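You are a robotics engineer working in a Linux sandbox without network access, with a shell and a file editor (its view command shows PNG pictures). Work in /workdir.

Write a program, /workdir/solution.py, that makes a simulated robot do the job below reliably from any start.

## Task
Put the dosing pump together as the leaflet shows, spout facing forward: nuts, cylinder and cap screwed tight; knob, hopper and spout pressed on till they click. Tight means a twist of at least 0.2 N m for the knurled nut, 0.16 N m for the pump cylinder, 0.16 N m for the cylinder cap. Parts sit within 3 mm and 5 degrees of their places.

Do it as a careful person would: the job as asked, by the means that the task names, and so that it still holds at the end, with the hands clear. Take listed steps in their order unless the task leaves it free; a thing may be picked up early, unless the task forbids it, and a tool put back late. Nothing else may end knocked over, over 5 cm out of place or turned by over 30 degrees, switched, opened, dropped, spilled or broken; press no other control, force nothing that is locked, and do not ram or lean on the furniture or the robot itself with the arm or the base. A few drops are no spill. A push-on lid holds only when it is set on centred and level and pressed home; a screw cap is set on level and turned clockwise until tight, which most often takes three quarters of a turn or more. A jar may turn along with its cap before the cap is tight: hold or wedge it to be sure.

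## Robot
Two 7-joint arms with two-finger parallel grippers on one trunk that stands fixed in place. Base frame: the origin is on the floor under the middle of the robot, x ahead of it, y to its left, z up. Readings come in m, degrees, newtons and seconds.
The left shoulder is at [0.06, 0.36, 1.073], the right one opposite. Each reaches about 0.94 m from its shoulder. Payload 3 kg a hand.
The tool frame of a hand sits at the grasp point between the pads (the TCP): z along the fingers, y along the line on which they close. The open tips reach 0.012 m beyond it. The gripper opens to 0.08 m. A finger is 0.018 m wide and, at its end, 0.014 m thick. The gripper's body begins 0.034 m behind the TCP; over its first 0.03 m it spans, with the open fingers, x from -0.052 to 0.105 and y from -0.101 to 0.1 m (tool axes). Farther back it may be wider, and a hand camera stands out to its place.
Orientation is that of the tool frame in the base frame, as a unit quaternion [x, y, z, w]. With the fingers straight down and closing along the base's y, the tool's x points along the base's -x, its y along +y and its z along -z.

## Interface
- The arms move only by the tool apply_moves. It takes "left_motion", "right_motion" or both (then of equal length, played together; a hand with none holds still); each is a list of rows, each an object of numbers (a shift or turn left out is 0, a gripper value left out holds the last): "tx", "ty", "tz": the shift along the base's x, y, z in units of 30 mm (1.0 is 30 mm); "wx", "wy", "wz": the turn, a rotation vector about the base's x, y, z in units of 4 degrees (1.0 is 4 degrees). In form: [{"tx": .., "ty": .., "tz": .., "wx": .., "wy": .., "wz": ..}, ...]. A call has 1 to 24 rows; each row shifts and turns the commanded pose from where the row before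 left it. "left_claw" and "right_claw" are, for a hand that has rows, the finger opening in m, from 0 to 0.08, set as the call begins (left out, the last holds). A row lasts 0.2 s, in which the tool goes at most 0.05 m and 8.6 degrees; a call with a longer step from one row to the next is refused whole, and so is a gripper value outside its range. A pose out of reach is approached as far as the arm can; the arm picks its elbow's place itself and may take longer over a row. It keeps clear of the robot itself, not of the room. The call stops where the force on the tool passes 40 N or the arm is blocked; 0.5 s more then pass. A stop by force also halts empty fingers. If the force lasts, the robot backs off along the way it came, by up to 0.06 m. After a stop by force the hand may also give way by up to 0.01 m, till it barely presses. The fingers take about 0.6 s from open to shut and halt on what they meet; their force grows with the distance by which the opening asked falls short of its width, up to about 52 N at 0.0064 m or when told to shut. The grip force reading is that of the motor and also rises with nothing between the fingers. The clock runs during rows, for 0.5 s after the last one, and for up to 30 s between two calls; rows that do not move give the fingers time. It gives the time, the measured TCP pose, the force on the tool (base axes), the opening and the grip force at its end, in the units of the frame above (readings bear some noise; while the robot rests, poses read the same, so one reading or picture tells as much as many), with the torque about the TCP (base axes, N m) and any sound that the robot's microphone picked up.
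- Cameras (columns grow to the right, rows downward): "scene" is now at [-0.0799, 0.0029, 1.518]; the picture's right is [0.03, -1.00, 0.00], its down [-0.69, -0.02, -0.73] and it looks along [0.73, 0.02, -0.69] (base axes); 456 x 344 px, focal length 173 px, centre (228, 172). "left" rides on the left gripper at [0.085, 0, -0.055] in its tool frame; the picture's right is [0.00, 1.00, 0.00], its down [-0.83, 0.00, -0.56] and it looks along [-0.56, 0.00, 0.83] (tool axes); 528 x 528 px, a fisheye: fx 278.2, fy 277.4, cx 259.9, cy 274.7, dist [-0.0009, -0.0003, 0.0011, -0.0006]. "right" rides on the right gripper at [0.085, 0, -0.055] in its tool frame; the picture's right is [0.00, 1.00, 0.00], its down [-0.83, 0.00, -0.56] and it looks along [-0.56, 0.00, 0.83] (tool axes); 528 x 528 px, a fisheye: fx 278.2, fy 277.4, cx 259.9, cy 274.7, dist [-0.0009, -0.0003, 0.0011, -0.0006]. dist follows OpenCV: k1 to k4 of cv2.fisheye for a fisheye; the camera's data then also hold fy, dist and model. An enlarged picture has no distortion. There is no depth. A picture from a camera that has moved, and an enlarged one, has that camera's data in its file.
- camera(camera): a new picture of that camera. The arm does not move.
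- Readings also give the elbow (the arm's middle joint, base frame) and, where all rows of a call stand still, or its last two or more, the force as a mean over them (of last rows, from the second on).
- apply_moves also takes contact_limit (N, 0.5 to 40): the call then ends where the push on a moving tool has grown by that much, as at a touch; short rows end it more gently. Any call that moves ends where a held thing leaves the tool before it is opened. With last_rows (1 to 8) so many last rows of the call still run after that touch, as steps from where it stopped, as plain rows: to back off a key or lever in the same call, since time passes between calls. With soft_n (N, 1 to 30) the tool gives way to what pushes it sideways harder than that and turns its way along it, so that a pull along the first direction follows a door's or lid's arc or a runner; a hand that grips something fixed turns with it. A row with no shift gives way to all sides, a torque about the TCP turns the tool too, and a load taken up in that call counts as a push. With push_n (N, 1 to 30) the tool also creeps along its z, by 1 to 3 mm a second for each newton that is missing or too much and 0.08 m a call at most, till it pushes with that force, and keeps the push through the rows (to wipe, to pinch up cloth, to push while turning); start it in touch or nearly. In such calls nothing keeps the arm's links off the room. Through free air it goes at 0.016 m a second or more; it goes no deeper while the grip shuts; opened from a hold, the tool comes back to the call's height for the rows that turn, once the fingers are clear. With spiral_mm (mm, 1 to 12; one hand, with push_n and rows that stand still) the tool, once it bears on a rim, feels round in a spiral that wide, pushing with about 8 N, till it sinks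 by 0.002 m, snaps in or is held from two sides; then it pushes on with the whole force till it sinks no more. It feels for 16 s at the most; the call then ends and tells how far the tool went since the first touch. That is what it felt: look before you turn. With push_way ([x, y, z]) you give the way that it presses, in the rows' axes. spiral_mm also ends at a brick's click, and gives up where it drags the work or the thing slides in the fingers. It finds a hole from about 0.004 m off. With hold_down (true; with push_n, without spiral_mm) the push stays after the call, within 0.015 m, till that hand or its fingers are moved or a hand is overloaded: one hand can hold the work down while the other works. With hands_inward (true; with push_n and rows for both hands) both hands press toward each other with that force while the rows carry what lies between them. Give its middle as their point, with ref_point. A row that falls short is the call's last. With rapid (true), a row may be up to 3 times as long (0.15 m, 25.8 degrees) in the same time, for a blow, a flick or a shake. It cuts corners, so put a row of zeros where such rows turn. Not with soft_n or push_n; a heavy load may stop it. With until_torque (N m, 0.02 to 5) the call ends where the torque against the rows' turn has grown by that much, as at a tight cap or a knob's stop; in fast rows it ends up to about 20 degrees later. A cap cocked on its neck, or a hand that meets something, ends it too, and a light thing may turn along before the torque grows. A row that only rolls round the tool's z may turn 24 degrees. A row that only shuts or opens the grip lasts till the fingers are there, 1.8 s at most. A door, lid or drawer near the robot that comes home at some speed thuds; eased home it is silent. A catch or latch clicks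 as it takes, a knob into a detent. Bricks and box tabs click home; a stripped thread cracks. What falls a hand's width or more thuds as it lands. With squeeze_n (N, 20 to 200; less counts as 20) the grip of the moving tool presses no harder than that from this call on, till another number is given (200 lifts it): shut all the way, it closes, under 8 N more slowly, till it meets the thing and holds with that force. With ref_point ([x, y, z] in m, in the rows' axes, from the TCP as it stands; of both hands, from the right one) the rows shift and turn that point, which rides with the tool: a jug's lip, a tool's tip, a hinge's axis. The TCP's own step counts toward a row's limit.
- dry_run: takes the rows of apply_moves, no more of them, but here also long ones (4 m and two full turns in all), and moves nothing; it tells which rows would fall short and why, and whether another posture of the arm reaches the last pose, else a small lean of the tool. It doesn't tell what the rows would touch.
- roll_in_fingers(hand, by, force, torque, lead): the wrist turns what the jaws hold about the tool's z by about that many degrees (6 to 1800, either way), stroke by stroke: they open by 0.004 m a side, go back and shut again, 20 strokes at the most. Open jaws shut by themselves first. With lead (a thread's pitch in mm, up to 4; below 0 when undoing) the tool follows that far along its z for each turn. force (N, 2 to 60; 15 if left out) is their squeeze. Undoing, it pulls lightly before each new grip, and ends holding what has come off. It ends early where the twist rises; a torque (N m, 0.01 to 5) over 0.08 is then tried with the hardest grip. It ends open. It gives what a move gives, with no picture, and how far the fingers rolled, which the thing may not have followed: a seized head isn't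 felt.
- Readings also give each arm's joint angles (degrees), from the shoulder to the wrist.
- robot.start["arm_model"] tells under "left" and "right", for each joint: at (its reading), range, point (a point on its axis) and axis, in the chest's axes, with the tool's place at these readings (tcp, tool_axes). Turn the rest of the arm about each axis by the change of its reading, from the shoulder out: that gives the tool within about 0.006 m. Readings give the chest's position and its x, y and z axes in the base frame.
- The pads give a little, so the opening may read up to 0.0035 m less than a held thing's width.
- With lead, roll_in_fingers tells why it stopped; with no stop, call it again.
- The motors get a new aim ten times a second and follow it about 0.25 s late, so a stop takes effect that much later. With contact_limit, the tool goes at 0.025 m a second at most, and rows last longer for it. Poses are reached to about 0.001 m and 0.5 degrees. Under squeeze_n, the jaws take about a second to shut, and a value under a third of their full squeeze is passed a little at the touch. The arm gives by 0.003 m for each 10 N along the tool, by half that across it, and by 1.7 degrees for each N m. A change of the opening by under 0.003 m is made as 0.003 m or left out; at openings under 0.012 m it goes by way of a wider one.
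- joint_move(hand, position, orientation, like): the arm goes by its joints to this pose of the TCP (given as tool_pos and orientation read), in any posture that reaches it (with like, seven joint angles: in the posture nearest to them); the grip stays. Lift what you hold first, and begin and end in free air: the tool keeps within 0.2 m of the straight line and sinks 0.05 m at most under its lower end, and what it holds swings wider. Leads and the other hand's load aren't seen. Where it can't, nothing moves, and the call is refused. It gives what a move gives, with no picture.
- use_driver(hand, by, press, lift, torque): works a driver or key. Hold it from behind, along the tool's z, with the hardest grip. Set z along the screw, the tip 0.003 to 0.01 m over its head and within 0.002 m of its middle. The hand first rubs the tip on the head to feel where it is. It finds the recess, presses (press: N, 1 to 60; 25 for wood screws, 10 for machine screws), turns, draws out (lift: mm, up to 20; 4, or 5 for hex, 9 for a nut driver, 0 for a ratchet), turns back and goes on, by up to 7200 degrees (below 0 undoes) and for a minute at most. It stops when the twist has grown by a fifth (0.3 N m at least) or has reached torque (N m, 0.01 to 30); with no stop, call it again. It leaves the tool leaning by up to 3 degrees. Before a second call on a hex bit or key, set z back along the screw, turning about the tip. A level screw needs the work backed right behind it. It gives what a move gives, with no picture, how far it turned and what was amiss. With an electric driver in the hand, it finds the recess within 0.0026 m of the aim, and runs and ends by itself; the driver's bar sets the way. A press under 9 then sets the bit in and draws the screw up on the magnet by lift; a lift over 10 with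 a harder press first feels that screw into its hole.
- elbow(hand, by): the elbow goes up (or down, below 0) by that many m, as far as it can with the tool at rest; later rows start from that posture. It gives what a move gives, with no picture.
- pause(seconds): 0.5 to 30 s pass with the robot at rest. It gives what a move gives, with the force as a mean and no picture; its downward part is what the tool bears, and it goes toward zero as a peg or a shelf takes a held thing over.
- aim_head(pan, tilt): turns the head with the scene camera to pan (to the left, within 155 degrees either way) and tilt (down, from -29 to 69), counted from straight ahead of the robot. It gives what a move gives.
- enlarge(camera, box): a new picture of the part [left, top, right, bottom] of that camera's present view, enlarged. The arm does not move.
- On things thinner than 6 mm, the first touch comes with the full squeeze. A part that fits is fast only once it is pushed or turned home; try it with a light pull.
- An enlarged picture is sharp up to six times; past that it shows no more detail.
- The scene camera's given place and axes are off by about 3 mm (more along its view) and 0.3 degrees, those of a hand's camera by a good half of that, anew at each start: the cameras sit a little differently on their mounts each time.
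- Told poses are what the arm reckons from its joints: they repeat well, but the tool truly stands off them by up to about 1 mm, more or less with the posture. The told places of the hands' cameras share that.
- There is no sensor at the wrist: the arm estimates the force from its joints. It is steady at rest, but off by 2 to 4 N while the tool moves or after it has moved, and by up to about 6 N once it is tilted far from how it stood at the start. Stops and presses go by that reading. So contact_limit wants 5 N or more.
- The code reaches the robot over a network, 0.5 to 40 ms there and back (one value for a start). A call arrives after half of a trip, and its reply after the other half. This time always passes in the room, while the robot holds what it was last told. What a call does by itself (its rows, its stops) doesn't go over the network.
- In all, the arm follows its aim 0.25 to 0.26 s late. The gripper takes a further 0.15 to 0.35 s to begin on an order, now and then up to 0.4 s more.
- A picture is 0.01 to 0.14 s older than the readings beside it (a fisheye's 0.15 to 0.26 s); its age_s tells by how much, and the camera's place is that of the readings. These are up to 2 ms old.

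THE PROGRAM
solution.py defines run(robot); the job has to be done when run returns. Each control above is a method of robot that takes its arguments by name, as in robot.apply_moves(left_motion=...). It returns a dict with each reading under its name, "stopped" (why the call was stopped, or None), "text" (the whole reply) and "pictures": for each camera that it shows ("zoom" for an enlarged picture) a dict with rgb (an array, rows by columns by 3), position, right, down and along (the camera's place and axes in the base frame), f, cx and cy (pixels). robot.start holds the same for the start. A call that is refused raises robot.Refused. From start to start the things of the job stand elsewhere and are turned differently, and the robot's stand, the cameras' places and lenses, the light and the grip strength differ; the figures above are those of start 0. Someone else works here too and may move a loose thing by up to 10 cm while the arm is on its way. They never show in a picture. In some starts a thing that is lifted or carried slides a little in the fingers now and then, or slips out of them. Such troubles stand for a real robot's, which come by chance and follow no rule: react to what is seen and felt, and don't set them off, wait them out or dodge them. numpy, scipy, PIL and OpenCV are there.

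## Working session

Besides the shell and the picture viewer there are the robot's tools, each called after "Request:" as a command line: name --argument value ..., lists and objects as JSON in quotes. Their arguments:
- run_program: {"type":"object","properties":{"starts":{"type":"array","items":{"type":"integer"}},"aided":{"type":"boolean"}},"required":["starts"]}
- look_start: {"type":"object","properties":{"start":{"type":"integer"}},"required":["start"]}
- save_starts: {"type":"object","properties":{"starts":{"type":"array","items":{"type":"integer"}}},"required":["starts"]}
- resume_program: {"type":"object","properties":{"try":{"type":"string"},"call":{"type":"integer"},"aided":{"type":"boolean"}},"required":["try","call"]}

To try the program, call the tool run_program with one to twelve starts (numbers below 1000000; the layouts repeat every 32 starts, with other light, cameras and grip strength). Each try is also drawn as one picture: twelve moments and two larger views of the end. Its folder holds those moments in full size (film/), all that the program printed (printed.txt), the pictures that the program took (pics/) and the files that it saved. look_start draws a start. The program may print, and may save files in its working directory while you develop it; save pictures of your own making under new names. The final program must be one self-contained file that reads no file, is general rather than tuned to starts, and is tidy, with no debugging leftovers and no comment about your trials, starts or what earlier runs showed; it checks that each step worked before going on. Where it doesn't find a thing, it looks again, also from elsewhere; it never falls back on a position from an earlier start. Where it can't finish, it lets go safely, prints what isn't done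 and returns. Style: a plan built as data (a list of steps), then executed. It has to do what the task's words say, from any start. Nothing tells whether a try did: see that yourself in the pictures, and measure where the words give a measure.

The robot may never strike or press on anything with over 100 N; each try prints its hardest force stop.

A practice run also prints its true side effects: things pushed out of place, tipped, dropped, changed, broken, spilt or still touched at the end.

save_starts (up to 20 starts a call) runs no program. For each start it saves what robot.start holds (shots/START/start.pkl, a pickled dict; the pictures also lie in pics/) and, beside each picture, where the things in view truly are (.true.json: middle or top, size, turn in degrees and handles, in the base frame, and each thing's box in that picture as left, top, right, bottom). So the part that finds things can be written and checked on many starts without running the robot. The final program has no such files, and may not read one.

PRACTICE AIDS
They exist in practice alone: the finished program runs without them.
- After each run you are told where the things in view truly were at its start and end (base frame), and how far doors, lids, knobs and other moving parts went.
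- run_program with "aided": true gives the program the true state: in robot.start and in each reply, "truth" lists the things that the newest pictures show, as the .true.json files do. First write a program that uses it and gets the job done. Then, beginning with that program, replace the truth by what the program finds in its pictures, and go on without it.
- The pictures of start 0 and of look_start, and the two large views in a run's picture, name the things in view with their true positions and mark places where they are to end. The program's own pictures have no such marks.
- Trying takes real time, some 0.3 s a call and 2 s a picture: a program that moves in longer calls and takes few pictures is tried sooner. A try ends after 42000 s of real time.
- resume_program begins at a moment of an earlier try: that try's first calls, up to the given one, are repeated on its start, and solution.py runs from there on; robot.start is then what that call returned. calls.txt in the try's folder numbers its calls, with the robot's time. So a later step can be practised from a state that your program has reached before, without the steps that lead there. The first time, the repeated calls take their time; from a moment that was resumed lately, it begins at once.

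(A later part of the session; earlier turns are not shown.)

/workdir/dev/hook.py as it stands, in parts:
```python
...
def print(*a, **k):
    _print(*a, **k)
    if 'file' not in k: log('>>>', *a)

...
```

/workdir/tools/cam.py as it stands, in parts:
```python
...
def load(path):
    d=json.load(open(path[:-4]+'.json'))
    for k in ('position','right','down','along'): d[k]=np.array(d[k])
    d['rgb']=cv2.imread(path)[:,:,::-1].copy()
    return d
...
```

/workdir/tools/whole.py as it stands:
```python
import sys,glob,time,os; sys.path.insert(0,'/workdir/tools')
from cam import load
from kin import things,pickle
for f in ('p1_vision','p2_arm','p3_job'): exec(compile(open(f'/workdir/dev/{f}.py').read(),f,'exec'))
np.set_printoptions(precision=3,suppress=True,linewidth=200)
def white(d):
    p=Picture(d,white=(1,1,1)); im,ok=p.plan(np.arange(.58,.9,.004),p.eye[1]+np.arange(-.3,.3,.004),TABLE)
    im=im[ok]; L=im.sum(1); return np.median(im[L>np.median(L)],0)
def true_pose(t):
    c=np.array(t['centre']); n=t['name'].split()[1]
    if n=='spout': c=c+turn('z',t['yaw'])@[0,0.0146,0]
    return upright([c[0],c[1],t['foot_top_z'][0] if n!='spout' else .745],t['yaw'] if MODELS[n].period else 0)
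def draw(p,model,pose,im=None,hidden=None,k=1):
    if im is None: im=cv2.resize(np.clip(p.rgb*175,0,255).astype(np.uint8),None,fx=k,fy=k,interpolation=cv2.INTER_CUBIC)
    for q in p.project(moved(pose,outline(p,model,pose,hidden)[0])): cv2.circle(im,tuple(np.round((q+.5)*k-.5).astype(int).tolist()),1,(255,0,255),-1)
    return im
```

View /tmp/m.png

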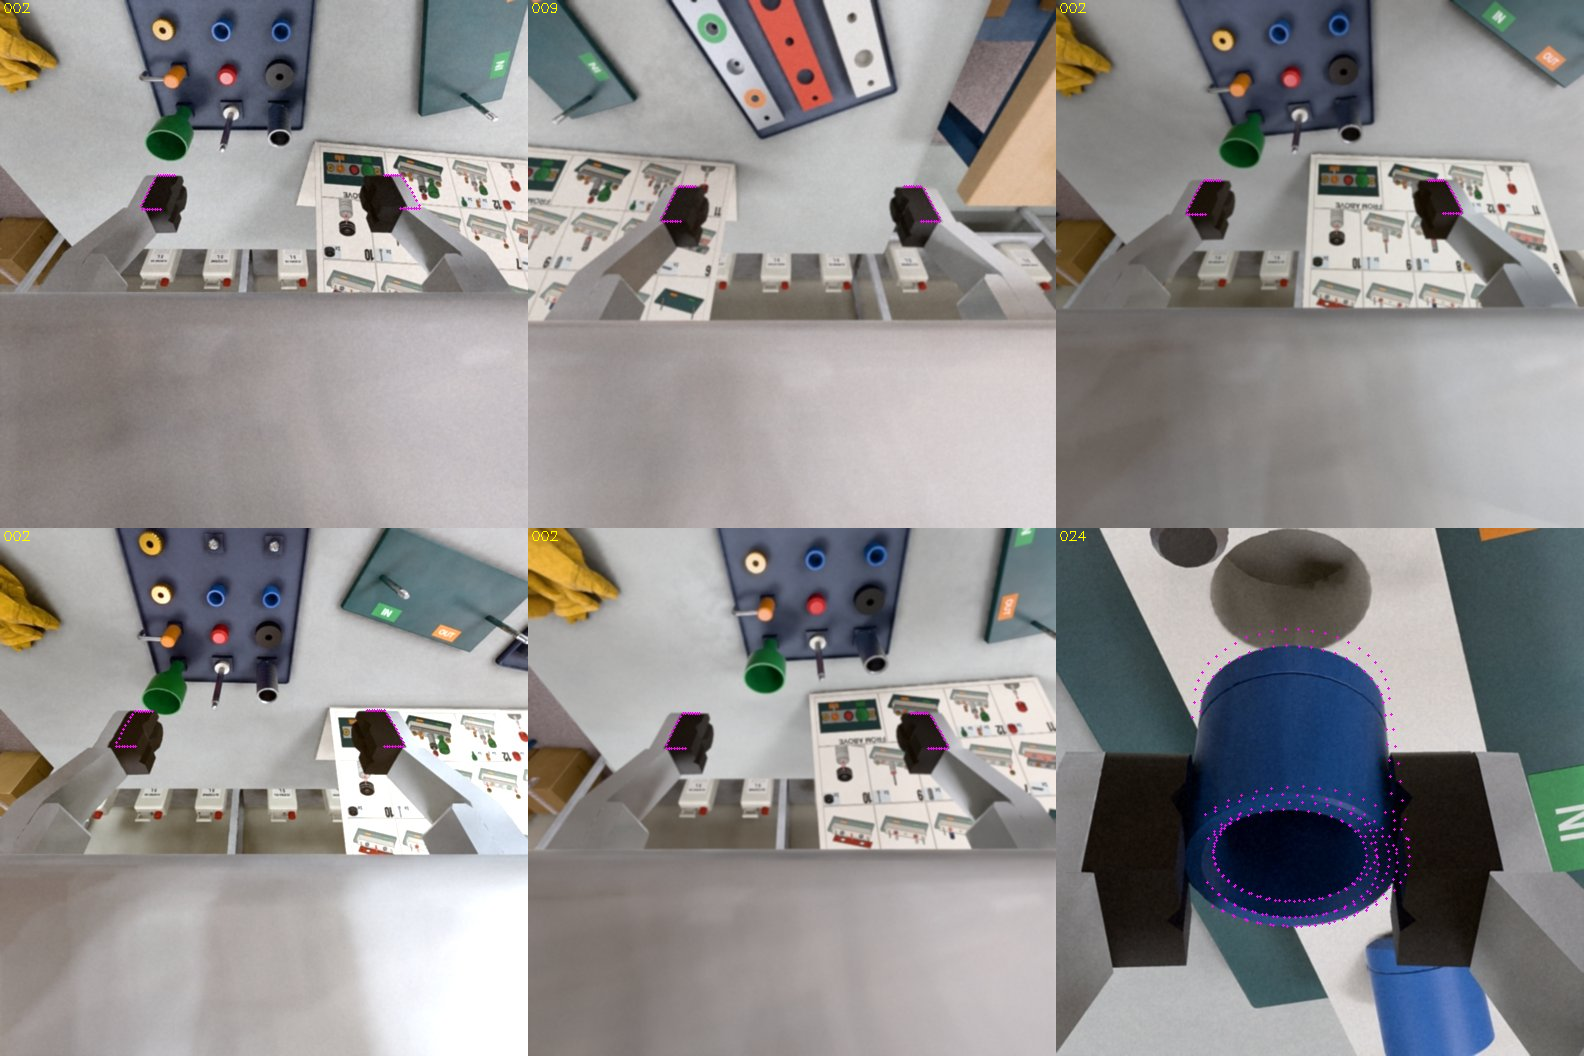

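```bash
cd /workdir && for s in 1 3; do echo "=== start $s"; grep -v "fit .* sup 0\.[0-2]" runs/028_start$s/log.txt | grep -v picture | awk '/step 1:/{p=1} /step 4:/{p=0} p' | cut -c1-330; done
```

```text
=== start 1
[  16   19.3] === step 1: bringing the stand within reach   cpu 8 wall 51
[  17   24.8]   L apply r15 dt5.5  [499.6, 420.9, 1000.5] y32 l-0 q7 27 ez1.40 F [2.0, 0.7, 1.8] w80.0
[  18   29.5]   R apply r21 dt4.7 {'claw': 0.04} [746.4, -54.7, 859.8] y90 l0 q7 -60 ez1.21 F [0.4, 0.2, 0.4] w40.0
[  19   29.5]     fit stand sup 0.55 col 0.00 at [777.5, 34.0, 740.0] yaw 70.9 tilt 0.0 shift [1.3, 2.0, -0.0] | err [1.5, -0.0] z -0.0 yaw -0.1 tilt 0
[  20   32.5]   R apply r3 dt3.0 {'contact_limit': 8} [748.0, -53.2, 800.2] y90 l0 q7 -60 ez1.17 F [0.1, -1.0, 1.2] w40.0
[  21   33.8]   R apply r2 dt1.3 {'squeeze_n': 200, 'claw': 0.0} [746.3, -53.2, 799.7] y90 l-0 q7 -59 ez1.17 F [-4.7, -1.8, 0.7] w7.8
[  22   42.6]   R apply r7 dt8.8 {'contact_limit': 30} [549.8, -53.0, 804.0] y90 l0 q7 -47 ez1.30 F [9.7, 2.6, -12.5] w7.8
[  23   43.7]   R apply r3 dt1.1  [548.8, -53.3, 802.0] y90 l-0 q7 -46 ez1.30 F [2.1, -0.6, 2.2] w7.8
[  24   44.8]   R apply r1 dt1.1 {'claw': 0.04} [547.8, -53.2, 800.3] y90 l0 q7 -47 ez1.30 F [1.2, -0.4, -0.2] w39.8
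[  25   45.7]   R apply r2 dt0.9  [547.3, -53.1, 844.5] y90 l0 q7 -49 ez1.32 F [0.1, 1.3, -0.6] w39.8
[  26   50.0]   R apply r19 dt4.3 {'claw': 0.08} [539.1, 36.4, 1009.5] y-0 l-0 q7 43 ez1.35 F [1.3, -0.6, 0.1] w79.8
[  27   50.0]     fit stand sup 0.65 col 0.00 at [628.3, -1.4, 739.7] yaw 30.6 tilt 0.0 shift [-0.0, -1.0, -0.3] | err [-0.7, 0.6] z 2.7 yaw -0.4 tilt 1
[  28   54.8]   R apply r13 dt4.8 {'claw': 0.04} [708.7, 45.4, 860.1] y30 l0 q7 8 ez1.19 F [0.0, 0.7, -0.4] w39.8
[  29   54.8]     fit stand sup 0.61 col 0.00 at [627.9, -1.9, 740.0] yaw 30.5 tilt 0.0 shift [-0.3, -0.6, -0.0] | err [-1.1, 0.1] z 3.0 yaw -0.5 tilt 1
[  30   57.7]   R apply r3 dt2.9 {'contact_limit': 8} [708.3, 45.1, 800.4] y30 l0 q7 8 ez1.16 F [0.6, -1.3, 0.1] w39.8
[  31   59.2]   R apply r2 dt1.5 {'squeeze_n': 200, 'claw': 0.0} [708.1, 45.6, 800.5] y30 l0 q7 8 ez1.16 F [0.0, 1.4, 0.7] w8.0
[  32   65.3]   R apply r6 dt6.1 {'contact_limit': 30} [759.6, -54.6, 801.3] y30 l-0 q7 -1 ez1.16 F [-3.1, -0.1, -12.3] w8.0 stopped in row 6 (right hand): the force on the tool changed by as much as was asked; the commanded pose now lies on the row's line, as far along as the tool got
[  33   66.0]   R apply r1 dt0.7  [759.6, -54.6, 801.3] y30 l-0 q7 -1 ez1.16 F [-2.4, -1.2, -10.9] w8.0
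[  34   67.9]   R apply r1 dt1.9 {'claw': 0.04} [760.1, -54.4, 801.8] y30 l-0 q7 -1 ez1.16 F [1.0, 1.0, 0.0] w40.0
[  35   68.8]   R apply r2 dt0.9  [759.3, -53.8, 844.6] y30 l-0 q7 -1 ez1.18 F [0.8, -0.6, -0.1] w40.0
[  36   71.9]   R apply r13 dt3.1 {'claw': 0.08} [640.7, -100.8, 1009.7] y0 l0 q7 26 ez1.35 F [0.8, -0.2, -1.6] w80.0
[  37   71.9]     fit stand sup 0.71 col 0.00 at [665.8, -53.9, 739.6] yaw -1.3 tilt 0.0 shift [0.9, 0.1, -0.4] | err [-0.2, -0.9] z 1.6 yaw 0.7 tilt 1
[  37   71.9] >>> Done: bringing the stand within reach
[  37   71.9] === step 2: setting the block in   cpu 12 wall 201
[  38   77.1]   R apply r15 dt5.2  [500.0, -418.3, 1000.1] y-32 l-0 q7 25 ez1.40 F [0.8, -1.6, -0.7] w80.0
[  39   80.8]   L apply r15 dt3.7 {'claw': 0.064} [810.2, 415.5, 886.0] y-13 l-10 q7 -18 ez1.17 F [0.3, 1.0, 1.7] w64.0
[  40   80.8]     fit block sup 0.95 col 1.00 at [810.1, 415.1, 744.0] yaw 167.1 tilt 0.0 shift [0.7, 0.5, -0.8] | err [0.1, -0.9] z -1.0 yaw 0.1 tilt 0
[  41   82.0]   L apply r3 dt1.2  [810.3, 416.0, 812.0] y-13 l-10 q7 -18 ez1.13 F [1.0, 0.3, 0.8] w64.0
[  42   83.9]   L apply r2 dt1.9 {'contact_limit': 8} [810.0, 415.9, 776.3] y-13 l-10 q7 -18 ez1.11 F [0.3, 0.1, 1.0] w64.0
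[  43   85.4]   L apply r2 dt1.5 {'squeeze_n': 40, 'claw': 0.0} [809.9, 415.5, 776.3] y-13 l-10 q7 -18 ez1.11 F [0.5, -0.1, 1.0] w47.9
[  44   86.5]   L apply r3 dt1.1  [809.8, 415.8, 795.2] y-13 l-10 q7 -18 ez1.12 F [1.0, 0.4, -4.9] w47.9
[  45   90.5]   L apply r17 dt4.0  [668.2, 61.5, 876.0] y-2 l-10 q7 19 ez1.26 F [0.9, 0.5, -3.5] w47.9
[  46   90.5]     fit block sup 0.88 col 0.96 at [668.3, 61.1, 839.8] yaw 178.1 tilt 0.6 shift [-0.2, 0.1, -4.7] | err [-0.7, -0.7] z -1.2 yaw 0.1 tilt 1
[  47   90.5]     fit stand sup 0.53 col 0.00 at [666.1, -52.8, 740.0] yaw -2.4 tilt 0.0 shift [0.3, 1.1, -0.0] | err [0.1, 0.2] z 2.0 yaw -0.4 tilt 1
[  48   91.9]   L apply r4 dt1.4  [667.0, -52.6, 875.7] y-3 l-10 q7 28 ez1.20 F [1.4, 1.8, -2.0] w47.9
[  49   93.0]   L apply r3 dt1.1  [667.2, -52.5, 860.4] y-3 l-10 q7 27 ez1.20 F [0.0, -0.4, -3.2] w47.9
[  50   93.9]   L apply r2 dt0.9  [665.5, -52.4, 859.7] y-2 l-10 q7 28 ez1.20 F [1.1, 0.3, -4.2] w47.9
[  51   94.8]   L apply r2 dt0.9  [665.8, -52.6, 860.5] y-2 l-10 q7 28 ez1.20 F [0.6, 0.0, -4.3] w47.9
[  52   97.0]   L apply r4 dt2.2 {'contact_limit': 16} [666.9, -53.5, 834.1] y-2 l-10 q7 28 ez1.18 F [1.1, 0.1, -0.5] w47.9 stopped in row 2 (left hand): the force on the tool changed by as much as was asked; the commanded pose now lies on the row's line, as far along as the tool got
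[  53  110.9]   L apply r3 dt13.9 {'push_n': 8, 'push_way': [0, 0, -1], 'spiral_mm': 3} [664.4, -51.7, 787.4] y-3 l-18 q7 27 ez1.11 F [1.0, 2.1, 6.9] w47.9 the left tool went since the first touch: [-0.0023, 0.0019, -0.0466]
[  54  111.8]   L apply r2 dt0.9 {'contact_limit': 16} [664.4, -51.8, 787.4] y-3 l-18 q7 27 ez1.11 F [-0.4, 3.5, 8.1] w47.9
[  55  113.8]   L apply r1 dt2.0 {'claw': 0.0579} [664.4, -51.8, 787.6] y-3 l-18 q7 27 ez1.11 F [1.1, 0.3, 1.6] w57.8
[  56  115.5]   L apply r6 dt1.7  [663.6, -51.2, 892.6] y-4 l-18 q7 28 ez1.16 F [1.9, -2.5, 0.7] w57.8
[  57  115.5]     fit stand sup 0.37 col 0.00 at [663.5, -52.0, 740.0] yaw -2.5 tilt 0.0 shift [-2.6, 0.9, 0.0] | err [-0.5, -1.0] z 2.0 yaw -0.5 tilt 1
[  57  115.5]     fit block sup 0.91 col 1.00 at [663.5, -52.0, 751.9] yaw 177.0 tilt 0.3 shift [-0.1, -0.0, -2.1] | err [-0.6, -1.0] z -0.1 yaw 0.0 tilt 1
[  57  115.5] >>> Done: setting the block in
[  57  115.5] === step 3: setting the seat in on the IN side   cpu 13 wall 325
[  58  120.5]   L apply r21 dt5.0  [500.3, 420.0, 1000.1] y38 l0 q7 34 ez1.40 F [0.8, 0.0, 0.1] w57.8
[  59  124.4]   R apply r17 dt3.9 {'claw': 0.045} [770.1, -281.2, 814.1] y-15 l-0 q7 22 ez1.22 F [1.9, -0.4, -0.7] w45.0
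[  60  124.4]     fit seat sup 0.93 col 1.00 at [768.8, -280.0, 745.0] yaw 0.0 tilt 0.0 shift [0.5, -0.3, 0.0] | err [-1.2, 0.0] z 0.0 yaw 0.0 tilt 0
[  61  126.8]   R apply r2 dt2.4 {'contact_limit': 8} [768.3, -280.3, 769.2] y-15 l-0 q7 22 ez1.20 F [0.4, 0.3, 0.4] w45.0
[  62  128.9]   R apply r2 dt2.1 {'squeeze_n': 30, 'claw': 0.0} [768.3, -280.3, 769.3] y-15 l-0 q7 22 ez1.20 F [0.5, 0.2, 0.0] w22.4
[  63  130.0]   R apply r3 dt1.1  [768.8, -280.4, 789.3] y-15 l-0 q7 22 ez1.21 F [-0.1, 0.9, -1.7] w22.4
[  64  133.2]   R apply r13 dt3.2  [607.9, -49.6, 833.4] y12 l-1 q7 22 ez1.29 F [-0.1, 1.0, 0.0] w22.4
[  65  133.2]     fit seat sup 0.84 col 0.98 at [608.2, -50.8, 809.1] yaw 27.2 tilt 0.3 shift [0.1, -1.3, 0.0] | err [-0.7, -0.8] z 0.1 yaw 0.0 tilt 1
[  66  133.2]     fit stand sup 0.69 col 0.00 at [661.9, -50.6, 740.0] yaw -1.6 tilt 0.0 shift [-1.7, 1.3, -0.0] | err [-2.1, 0.4] z 2.0 yaw 0.4 tilt 1
[  67  134.4]   R apply r3 dt1.2  [606.1, -48.0, 812.7] y13 l-1 q7 22 ez1.28 F [0.1, 0.6, 0.4] w22.4
[  68  135.7]   R apply r2 dt1.3 {'contact_limit': 9} [606.9, -47.9, 797.9] y13 l-1 q7 22 ez1.27 F [0.3, 0.5, 0.4] w22.4
[  69  136.8]   R apply r1 dt1.1 {'claw': 0.0324} [606.8, -47.9, 797.9] y13 l-1 q7 22 ez1.27 F [-0.6, 0.3, 0.5] w32.4
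[  70  138.1]   R apply r4 dt1.3  [606.1, -48.2, 833.1] y13 l-1 q7 22 ez1.29 F [-0.5, -0.4, -0.4] w32.4
[  71  138.1]     fit stand sup 0.66 col 0.00 at [661.3, -51.5, 740.0] yaw -1.9 tilt 0.0 shift [-0.5, -0.8, -0.0] | err [-2.7, -0.5] z 2.0 yaw 0.1 tilt 1
[  71  138.1]     fit seat sup 0.93 col 1.00 at [606.0, -49.3, 765.1] yaw 28.1 tilt 0.5 shift [-0.3, 0.3, -0.9] | err [-2.1, -1.3] z 1.1 yaw 0.0 tilt 1
[  71  138.1] >>> Done: setting the seat in on the IN side
=== start 3
[  16   18.6] === step 1: bringing the stand within reach   cpu 8 wall 52
[  17   23.5]   L apply r13 dt4.9 {'claw': 0.04} [637.7, 86.7, 859.9] y40 l0 q7 66 ez1.30 F [2.6, 0.2, 0.6] w39.9
[  18   23.5]     fit stand sup 0.41 col 0.00 at [727.2, 112.1, 740.0] yaw 15.4 tilt 0.0 shift [0.3, 0.6, -0.0] | err [-0.8, 1.1] z -0.0 yaw 0.4 tilt 0
[  19   26.5]   L apply r3 dt3.0 {'contact_limit': 8} [637.8, 86.8, 800.0] y40 l0 q7 66 ez1.27 F [2.1, 0.3, 1.2] w39.9
[  20   27.9]   L apply r2 dt1.4 {'squeeze_n': 200, 'claw': 0.0} [637.5, 87.1, 800.0] y40 l0 q7 66 ez1.27 F [0.4, 2.7, 1.0] w8.0
[  21   31.9]   L apply r4 dt4.0 {'contact_limit': 30} [582.7, 144.5, 802.9] y40 l0 q7 62 ez1.31 F [10.7, 1.1, -13.8] w7.6
[  22   33.0]   L apply r3 dt1.1  [582.6, 144.5, 802.9] y40 l0 q7 62 ez1.31 F [2.5, 4.4, 4.5] w7.6
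[  23   34.6]   L apply r1 dt1.6 {'claw': 0.04} [582.6, 144.5, 803.0] y40 l0 q7 62 ez1.31 F [3.9, 1.3, -0.8] w39.5
[  24   35.5]   L apply r2 dt0.9  [581.2, 143.9, 844.1] y40 l0 q7 62 ez1.33 F [2.2, 0.2, -1.5] w39.5
[  25   38.6]   L apply r13 dt3.1 {'claw': 0.08} [632.7, 169.1, 1009.9] y-0 l-0 q7 18 ez1.36 F [1.2, 1.1, 0.4] w79.8
[  26   38.6]     fit stand sup 0.38 col 0.00 at [674.6, 140.0, 740.0] yaw 0.1 tilt 0.0 shift [-0.1, -4.2, 0.0] | err [-2.4, -3.0] z 0.0 yaw 2.1 tilt 0
[  27   43.4]   L apply r13 dt4.8 {'claw': 0.04} [768.4, 141.0, 859.7] y-10 l0 q7 8 ez1.22 F [2.3, 0.9, -0.4] w39.5
[  28   43.4]     fit stand sup 0.54 col 0.00 at [676.7, 141.4, 740.0] yaw -1.4 tilt 0.0 shift [2.1, 1.5, -0.0] | err [-0.3, -1.6] z -0.0 yaw 0.6 tilt 0
[  29   46.4]   L apply r3 dt3.0 {'contact_limit': 8} [770.9, 139.5, 800.5] y-10 l0 q7 8 ez1.19 F [3.2, 0.6, 1.3] w39.5
[  30   47.9]   L apply r2 dt1.5 {'squeeze_n': 200, 'claw': 0.0} [770.8, 139.0, 800.3] y-10 l0 q7 8 ez1.19 F [3.6, -2.2, 1.5] w8.0
[  31   54.4]   L apply r5 dt6.5 {'contact_limit': 30} [732.9, 5.6, 801.5] y-10 l-0 q7 19 ez1.17 F [-2.0, 5.5, -16.7] w8.0
[  32   55.5]   L apply r3 dt1.1  [732.9, 5.6, 801.5] y-10 l-0 q7 19 ez1.17 F [-9.6, 10.8, -1.4] w8.0
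[  33   57.5]   L apply r1 dt2.0 {'claw': 0.04} [733.5, 5.6, 802.0] y-10 l0 q7 19 ez1.17 F [0.5, 0.9, -0.5] w39.9
[  34   58.4]   L apply r2 dt0.9  [733.8, 4.9, 844.0] y-10 l-0 q7 19 ez1.19 F [2.5, 1.9, 0.1] w39.9
[  35   61.5]   L apply r13 dt3.1 {'claw': 0.08} [601.3, 9.0, 1009.1] y-0 l0 q7 34 ez1.34 F [2.0, 0.5, -0.8] w80.2
[  36   61.5]     fit stand sup 0.64 col 0.00 at [658.9, 64.4, 739.2] yaw -38.6 tilt 0.0 shift [0.9, 1.6, -0.8] | err [-0.1, 0.4] z -0.8 yaw -0.6 tilt 0
[  36   61.5] >>> Done: bringing the stand within reach
[  36   61.5] === step 2: setting the block in   cpu 12 wall 167
[  37   67.9]   L apply r21 dt6.4 {'claw': 0.064} [764.5, 484.1, 886.6] y-7 l-10 q7 -18 ez1.22 F [2.5, 1.6, 0.3] w63.8
[  38   67.9]     fit block sup 0.95 col 1.00 at [764.9, 485.0, 744.6] yaw 172.5 tilt 0.0 shift [0.5, 0.5, -0.4] | err [-0.1, 1.0] z -0.4 yaw 0.5 tilt 0
[  38   67.9]     fit block sup 0.40 col 0.92 at [786.0, 482.2, 745.0] yaw 172.5 tilt 0.0 shift [-0.8, 0.2, 0.0] | err [21.0, -1.8] z -0.0 yaw 0.5 tilt 0
[  39   69.2]   L apply r3 dt1.3  [765.1, 484.2, 812.2] y-7 l-10 q7 -18 ez1.19 F [0.3, 0.1, -0.2] w63.8
[  40   71.1]   L apply r2 dt1.9 {'contact_limit': 8} [765.5, 484.1, 776.0] y-7 l-10 q7 -18 ez1.17 F [0.8, 0.7, 0.3] w63.8
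[  41   73.1]   L apply r2 dt2.0 {'squeeze_n': 40, 'claw': 0.0} [765.6, 484.0, 776.1] y-7 l-10 q7 -18 ez1.17 F [1.4, 0.8, 0.1] w47.9
[  42   74.2]   L apply r3 dt1.1  [765.1, 484.7, 795.8] y-7 l-10 q7 -18 ez1.18 F [2.4, -1.0, -5.0] w47.9
[  43   79.4]   L apply r23 dt5.2  [588.8, -26.8, 875.6] y-38 l-10 q7 1 ez1.28 F [1.5, 0.7, -3.3] w47.9
[  44   79.4]     fit block sup 0.86 col 0.94 at [588.6, -26.8, 843.6] yaw 141.8 tilt 0.1 shift [0.6, -0.4, -0.8] | err [-0.4, 0.2] z -0.4 yaw -0.2 tilt 0
[  45   79.4]     fit stand sup 0.61 col 0.00 at [659.2, 63.9, 740.0] yaw -38.4 tilt 0.0 shift [0.3, -0.5, -0.0] | err [0.2, -0.1] z -0.0 yaw -0.4 tilt 0
[  46   80.9]   L apply r4 dt1.5  [660.6, 62.8, 871.3] y-38 l-10 q7 -9 ez1.26 F [1.1, 1.1, -4.3] w47.9
[  47   82.0]   L apply r3 dt1.1  [660.8, 63.1, 856.6] y-38 l-10 q7 -9 ez1.26 F [0.8, -0.5, -3.2] w47.9
[  48   82.9]   L apply r2 dt0.9  [659.2, 64.4, 856.4] y-38 l-10 q7 -9 ez1.26 F [2.4, 0.0, -1.8] w47.9
[  49   83.8]   L apply r2 dt0.9  [658.9, 63.2, 855.8] y-39 l-10 q7 -9 ez1.26 F [1.5, 0.0, -2.1] w47.9
[  50   87.4]   L apply r4 dt3.6 {'contact_limit': 16} [659.0, 63.5, 785.2] y-39 l-10 q7 -8 ez1.22 F [1.8, 0.7, 0.9] w47.9
[  51   88.5]   L apply r1 dt1.1 {'claw': 0.0579} [659.0, 63.4, 784.3] y-39 l-10 q7 -8 ez1.22 F [1.5, 0.1, 1.1] w57.8
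[  52   90.2]   L apply r6 dt1.7  [659.2, 63.3, 894.5] y-39 l-10 q7 -9 ez1.27 F [0.8, 1.0, 1.3] w57.8
[  53   90.2]     fit stand sup 0.50 col 0.00 at [659.5, 63.6, 740.0] yaw -38.3 tilt 0.0 shift [0.3, -0.3, -0.0] | err [0.5, -0.4] z -0.0 yaw -0.3 tilt 0
[  53   90.2]     fit block sup 0.92 col 1.00 at [659.0, 64.0, 753.4] yaw 141.5 tilt 0.2 shift [-0.5, 0.4, -0.6] | err [0.0, -0.1] z -0.6 yaw 0.5 tilt 0
[  53   90.2] >>> Done: setting the block in
[  53   90.2] === step 3: setting the seat in on the IN side   cpu 12 wall 261
[  54   94.6]   L apply r18 dt4.4  [499.3, 420.0, 1000.1] y-4 l-0 q7 -10 ez1.40 F [1.1, 0.3, -1.1] w57.8
[  55   99.1]   R apply r20 dt4.5 {'claw': 0.045} [716.8, -125.2, 815.2] y-0 l0 q7 22 ez1.24 F [-0.5, 0.7, 0.4] w44.8
[  56   99.1]     fit seat sup 0.92 col 1.00 at [714.6, -125.8, 745.0] yaw 0.0 tilt 0.0 shift [0.0, -0.2, -0.0] | err [-0.4, 0.2] z -0.0 yaw 0.0 tilt 0
[  57  101.5]   R apply r2 dt2.4 {'contact_limit': 8} [715.6, -125.5, 770.1] y-0 l0 q7 23 ez1.21 F [0.7, -1.3, 1.2] w44.8
[  58  104.0]   R apply r2 dt2.5 {'squeeze_n': 30, 'claw': 0.0} [715.6, -125.5, 769.8] y-0 l0 q7 23 ez1.21 F [0.6, -1.3, 1.1] w23.2
[  59  105.1]   R apply r3 dt1.1  [715.5, -125.6, 790.3] y-0 l0 q7 22 ez1.23 F [-0.3, 0.2, 0.4] w23.2
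[  60  108.4]   R apply r14 dt3.3  [618.2, 98.5, 834.1] y22 l-0 q7 23 ez1.22 F [0.4, 1.2, 0.8] w23.2
[  61  108.4]     fit seat sup 0.74 col 0.97 at [616.4, 97.6, 809.3] yaw 21.7 tilt 0.3 shift [-0.8, -0.5, -0.0] | err [-0.5, -0.4] z 0.3 yaw 0.0 tilt 0
[  62  108.4]     fit stand sup 0.60 col 0.00 at [658.8, 63.8, 740.0] yaw -38.4 tilt 0.0 shift [-0.8, 0.2, -0.0] | err [-0.2, -0.2] z -0.0 yaw -0.4 tilt 0
[  63  109.7]   R apply r3 dt1.3  [618.4, 99.6, 813.8] y22 l-0 q7 23 ez1.21 F [0.0, 1.5, 2.0] w23.2
[  64  110.6]   R apply r2 dt0.9  [617.5, 98.2, 814.0] y22 l-0 q7 23 ez1.22 F [-0.2, 1.4, 2.3] w23.2
[  65  111.5]   R apply r2 dt0.9  [617.1, 99.2, 813.8] y22 l-0 q7 23 ez1.21 F [0.0, 1.0, 2.1] w23.2
[  66  112.8]   R apply r2 dt1.3 {'contact_limit': 9} [617.6, 99.3, 807.5] y22 l-0 q7 23 ez1.21 F [-0.4, 0.4, 1.1] w23.2 stopped in row 2 (right hand): the force on the tool changed by as much as was asked; the commanded pose now lies on the row's line, as far along as the tool got
[  67  115.0]   R apply r3 dt2.2 {'push_n': 8, 'push_way': [0, 0, -1], 'spiral_mm': 3} [617.7, 98.7, 795.9] y22 l0 q7 23 ez1.20 F [0.5, 0.1, 1.2] w23.2 the right tool went since the first touch: [0.0, -0.0004, 0.0] stopped in row 3 (right hand): the force on the tool passed its limit at 40 N (the readings are from after the stop
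[  68  116.0]   R apply r2 dt1.0 {'contact_limit': 9} [617.8, 98.7, 795.8] y22 l0 q7 23 ez1.20 F [0.2, -0.3, 3.5] w23.2
[  69  117.1]   R apply r1 dt1.1 {'claw': 0.0332} [617.8, 98.7, 795.8] y22 l0 q7 23 ez1.20 F [0.1, -0.1, 3.9] w33.1
[  70  118.4]   R apply r4 dt1.3  [617.2, 99.7, 829.6] y22 l0 q7 23 ez1.22 F [0.1, 0.2, 0.7] w33.1
[  71  118.4]     fit stand sup 0.55 col 0.00 at [658.8, 63.5, 740.0] yaw -38.5 tilt 0.0 shift [0.1, -0.3, 0.0] | err [-0.2, -0.5] z 0.0 yaw -0.5 tilt 0
[  71  118.4]     fit seat sup 0.92 col 1.00 at [615.9, 98.1, 766.1] yaw 21.5 tilt 0.6 shift [0.1, 0.4, 0.1] | err [-1.0, -0.8] z 0.1 yaw 0.0 tilt 0
[  71  118.4] >>> Done: setting the seat in on the IN side
```

```bash
cd /workdir && python3 -c "
import pickle
for s in range(4):
    d=pickle.load(open(f'runs/028_start{s}/s02.pkl','rb')); print(s,d['front'],d['stand'][:2,3])
"; grep -n "shift" runs/028_start1/log.txt | grep -E "fit (seat|ball|gasket)" | tail -22 | cut -c1-190; cat tools/t_plan.py
```

```text
0 0.5190000000000001 [6.42575623e-01 8.82593576e-05]
1 0.5670000000000002 [ 0.6658367  -0.05390336]
2 0.522 [ 0.65970296 -0.0225075 ]
3 0.522 [0.65892896 0.06440365]
44:[   8    3.0]     fit ball sup 0.30 col 0.69 at [942.4, -194.2, 745.0] yaw 0.0 tilt 0.0 shift [4.0, 0.5, 0.0] | err [236.4, 6.8] z 0.0 yaw 0.0 tilt 0
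45:[   8    3.0]     fit ball sup 0.37 col 0.45 at [910.3, -281.3, 745.0] yaw -0.0 tilt 0.0 shift [-3.1, -4.7, -0.0] | err [206.3, -4.3] z -0.0 yaw 0.0 tilt 0
59:[  14   12.6]     fit gasket sup 0.87 col 0.99 at [791.5, 335.8, 757.0] yaw 167.2 tilt 0.0 shift [0.9, 0.4, -0.0] | err [-0.5, -1.2] z -0.0 yaw 0.2 tilt 0
60:[  14   12.6]     fit gasket sup 0.48 col 0.92 at [812.7, 331.0, 757.1] yaw 167.2 tilt 0.0 shift [-0.4, 0.6, 0.1] | err [20.7, -6.0] z 0.1 yaw 0.2 tilt 0
61:[  14   12.6]     fit gasket sup 0.41 col 0.86 at [762.7, 342.3, 757.1] yaw 167.2 tilt 0.0 shift [4.6, -0.5, 0.1] | err [-29.3, 5.3] z 0.1 yaw 0.2 tilt 0
131:[  60  124.4]     fit seat sup 0.93 col 1.00 at [768.8, -280.0, 745.0] yaw 0.0 tilt 0.0 shift [0.5, -0.3, 0.0] | err [-1.2, 0.0] z 0.0 yaw 0.0 tilt 0
137:[  65  133.2]     fit seat sup 0.84 col 0.98 at [608.2, -50.8, 809.1] yaw 27.2 tilt 0.3 shift [0.1, -1.3, 0.0] | err [-0.7, -0.8] z 0.1 yaw 0.0 tilt 1
146:[  71  138.1]     fit seat sup 0.93 col 1.00 at [606.0, -49.3, 765.1] yaw 28.1 tilt 0.5 shift [-0.3, 0.3, -0.9] | err [-2.1, -1.3] z 1.1 yaw 0.0 tilt 1
151:[  73  141.2]     fit seat sup 0.93 col 1.00 at [770.9, -203.8, 745.0] yaw 0.0 tilt 0.0 shift [0.5, -0.4, 0.0] | err [-1.1, 0.2] z 0.0 yaw 0.0 tilt 0
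157:[  78  149.3]     fit seat sup 0.78 col 0.99 at [716.7, -54.6, 809.2] yaw 13.0 tilt 0.1 shift [0.7, -1.3, 0.0] | err [-0.3, -0.6] z 0.2 yaw 0.0 tilt 1
166:[  84  154.3]     fit seat sup 0.92 col 1.00 at [716.2, -54.1, 766.7] yaw 12.6 tilt 0.3 shift [-0.0, 0.2, 0.7] | err [-1.9, -1.0] z 1.7 yaw 0.0 tilt 1
171:[  86  156.7]     fit ball sup 0.82 col 0.62 at [705.0, -201.4, 745.0] yaw -0.0 tilt 0.0 shift [-0.7, -1.0, -0.0] | err [-1.0, -0.4] z -0.0 yaw 0.0 tilt 0
172:[  86  156.7]     fit ball sup 0.62 col 0.62 at [699.7, -199.5, 745.0] yaw -0.0 tilt 0.0 shift [2.0, -1.1, -0.0] | err [-6.3, 1.5] z -0.0 yaw 0.0 tilt 0
178:[  91  164.8]     fit ball sup 0.69 col 0.71 at [606.5, -50.8, 811.5] yaw 12.3 tilt 0.1 shift [0.2, -1.3, 0.0] | err [-0.5, -0.8] z 0.5 yaw 0.0 tilt 2
187:[  97  169.5]     fit ball sup 0.00 col 0.00 at [606.7, -49.0, 772.0] yaw 12.9 tilt 0.0 shift [0.0, 0.0, 0.0] | err [-1.3, -1.0] z 4.0 yaw 0.0 tilt 17
192:[  99  172.5]     fit ball sup 0.80 col 0.78 at [702.6, -277.4, 745.0] yaw 0.0 tilt 0.0 shift [0.2, -0.4, -0.0] | err [-1.4, 0.6] z -0.0 yaw 0.0 tilt 1
193:[  99  172.5]     fit ball sup 0.61 col 0.60 at [697.5, -275.2, 745.0] yaw -0.0 tilt 0.0 shift [2.1, -2.3, 0.0] | err [-6.5, 2.8] z -0.0 yaw 0.0 tilt 1
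199:[ 104  181.2]     fit ball sup 0.70 col 0.76 at [715.5, -54.4, 812.3] yaw 13.0 tilt 0.2 shift [-0.4, -0.9, -0.0] | err [-1.5, -0.5] z 0.3 yaw 0.0 tilt 1
209:[ 111  186.6]     fit ball sup 0.00 col 0.00 at [716.4, -53.2, 772.0] yaw 12.4 tilt 0.0 shift [0.0, 0.0, 0.0] | err [-0.6, -0.2] z 1.0 yaw 0.0 tilt 1
215:[ 114  195.1]     fit gasket sup 0.92 col 0.99 at [792.2, 335.9, 756.4] yaw 167.2 tilt 0.0 shift [0.7, 0.1, -0.6] | err [0.2, -1.1] z -0.6 yaw 0.2 tilt 0
222:[ 120  204.7]     fit gasket sup 0.80 col 0.97 at [666.8, 62.9, 843.0] yaw 177.7 tilt 0.1 shift [-0.2, 0.0, -1.0] | err [-0.2, -1.1] z -1.0 yaw -0.3 tilt 0
235:[ 130  219.2]     fit gasket sup 0.81 col 0.99 at [662.6, -51.5, 781.9] yaw 177.9 tilt 0.5 shift [0.3, 0.0, -2.1] | err [-0.4, -0.5] z -0.1 yaw -0.1 tilt 1
exec(open('/workdir/tools/whole.py').read())
import io,contextlib
TRUE_L=float(os.environ.get('TL',.2))
class Mock:
    class Refused(Exception): pass
    def __init__(s,i):
        s.start=pickle.load(open(f'/workdir/shots/{i}/start.pkl','rb')); s.r={k:v for k,v in s.start.items() if k!='pictures'}; s.t=0; s.T=things(i); s.notes=[]; s.calls=0
        s.P={h:frame(s.r[h+'_tool_pos'],Rotation.from_quat(s.r[h+'_orientation']).as_matrix()) for h in ('left','right')}
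        s.stand=true_pose([t for t in s.T if 'stand' in t['name']][0]); s.stud=None; s.worst={}; s.drags=[]; s.spun=0
    def w(s,k,v):
        if v<s.worst.get(k,(9e9,))[0]: s.worst[k]=(v,s.step)
    def apply_moves(s,**k):
        side='left' if 'left_motion' in k else 'right'; h=getattr(s.b,side); rows=k[side+'_motion']; assert 1<=len(rows)<=24; s.calls+=1
        stopped=None
        if side+'_claw' in k:
            c=k[side+'_claw']
            if c==0:
                near=min([(apart(p.pose[:2,3],s.P[side][:2,3]),GRIPS[p.kind].width) for p in s.b.loose]+[(apart(moved(s.stand,[u*MM,0,0]),s.P[side][:2,3]),7.5) for u in (-93,93)])
                c=near[1]*MM if near[0]<.008 and 'until_torque' not in k else 0.0
                s.stud=c==7.5*MM
            else: s.stud=False
            s.r[side+'_width']=c; s.t+=.6
        for r in rows:
            v=np.array([r.get(x,0) for x in ROW_KEYS],float); sh=v[:3]*.03; ro=v[3:]*4
            assert np.linalg.norm(sh)<=.05 and (np.linalg.norm(ro)<=8.6 or (abs(ro[2])<=24.001 and not sh.any()))
            s.t+=max(.2,np.linalg.norm(sh)/.025 if 'contact_limit' in k else 0)
            P=s.P[side]
            if s.stud and np.hypot(*sh[:2])>1e-4:
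                c=flat(s.stand[:2,3]); a=flat(s.stand[:2,0]); g=flat(P[:2,3]); sd=np.sign(((g-c)/a).real); w=flat(sh)/abs(flat(sh))
                e=w*np.exp(2j*np.arctan(np.tan(np.angle(a*sd/w)/2)*np.exp(-abs(flat(sh))/TRUE_L))); c=c+.093*a*sd+flat(sh)-.093*e
                s.stand=upright((c.real,c.imag,TABLE),np.degrees(np.angle(e*sd))); s.w('tray',BringNear().room(s.b,np.array(c),np.array(e))*1e3)
            s.P[side]=P=frame(P[:3,3]+sh,Rotation.from_rotvec(np.radians(ro)).as_matrix()@P[:3,:3])
            s.w('reach',h.reach_to_spare(P)*1e3); s.w('roll',164-abs(h.roll(P)))
            posts=s.b.posts(); posts=posts[np.hypot(*(posts[:,:2]-P[:2,3]).T)>.012]
            if len(posts) and not s.stud: s.w('gap',gaps(moved(P,BODY_POINTS),posts)*1e3)
            s.w('leaf',(.92-moved(P,BODY_POINTS)[:,0].max())*1e3)
        s.t+=.5
        s.r[side+'_tool_pos']=P[:3,3]; s.r[side+'_orientation']=Rotation.from_matrix(P[:3,:3]).as_quat(); s.r[side+'_joint angles']=[0]*6+[h.roll(P)*h.sign-45]
        r=dict(s.r,stopped=None)
        if 'contact_limit' not in k and len(rows)==1 and -.2<rows[0].get('tz',0)<-.1 and s.r[side+'_width']<.04 and not h.load:
            r['heard']='snap'
        return r
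    def roll_in_fingers(s,**k): s.t+=13; return dict(s.r,stopped='torque asked for')
def go(i):
    m=Mock(i); b=m.b=Bench(m); log=[]
    Hand.calibrate=lambda s:None; Hand.view=lambda s:None
    b.note_front=lambda p:setattr(b,'front',FRONT[i])
    def note_tray(hand,p):
        if hand.side=='left': q=true_pose([t for t in m.T if 'gasket' in t['name']][0])
        else: q=upright(true_pose([t for t in m.T if 'knob' in t['name']][0])[:3,3],[t for t in m.T if 'spout' in t['name']][0]['yaw'])@frame((-.033,0,0))
        b.trays[hand.side]=q; return q[:3,3]
    b.note_tray=note_tray
    b.scan=lambda h,kinds,a:b.loose.extend(Part(t['name'].split()[1],true_pose(t)) for t in m.T if t['name'].split()[1] in kinds)
    def find_stand():
        next(b.lookouts((.75,.06) if b.stand is None else place_of(b.stand))); b.stand=m.stand.copy(); m.drags.append((*m.stand[:2,3].round(3).tolist(),round(yaw_of(m.stand))))
    b.find_stand=find_stand; b.measure_loose=b.measure_load=b.measure_stand=lambda *a,**k:None; b.measure_fitted=lambda h,p:p.pose
    globals()['fit']=lambda *a,**k:Sighting(a[2],0,0)
    old=Mount.choose
    def choose(self,bench,part):
        c=old(self,bench,part); h,hold,tu=c; pl=bench.site(self.u,self.release)@tu@hold
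        cost=h.drawbacks((part.pose@hold)[None],GRIPS[part.kind].opening*MM,bench.posts(part))[0],h.drawbacks(pl[None],(GRIPS[part.kind].width+10)*MM,bench.posts(part))[0]
        if max(cost)>4.5 or abs(lean_of(hold))>25: log.append(f'{part.kind[:4]}:{h.side[0]}{lean_of(hold):.0f}/{cost[0]:.0f}/{cost[1]:.0f}')
        return c
    Mount.choose=choose; t0=time.process_time()
    for st in PLAN:
        m.step=getattr(st,'kind',type(st).__name__)[:4]
        try: st.do(b)
        except Setback as e: log.append(f'FAIL {m.step} {e}'); break
    Mount.choose=old
    studs=max(apart(moved(m.stand,[u,0,0]),b.right.shoulder) for u in (-.093,.093))
    over=FRONT[i]-(m.stand[0,3]-.12*abs(m.stand[0,0])-.06*abs(m.stand[1,0]))
    print(i,f't{m.t:.0f} cpu{time.process_time()-t0:.0f} n{len(m.drags)-1}',m.drags[0],m.drags[-1],f'R{studs:.3f} ov{over*1e3:.0f}',' '.join(f'{k}{v[0]:.0f}({v[1]})' for k,v in m.worst.items()),*log)
FRONT={}
for i in range(32):
    d=pickle.load(open(f'/workdir/shots/{i}/start.pkl','rb'))['pictures']['scene']; p=Picture(d,white=(1,1,1))
    im,_=p.plan(np.array([.49,.50,.535,.55,.59,.6]),np.arange(-.1,.1,.005),TABLE); v=np.median(im.sum(-1),1)
    FRONT[i]=.52 if abs(v[2:4].mean()-v[4:].mean())<abs(v[2:4].mean()-v[:2].mean()) else .57
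if __name__=='__main__':
    for i in (map(int,sys.argv[1:]) if sys.argv[1:] else range(32)): go(i)
```

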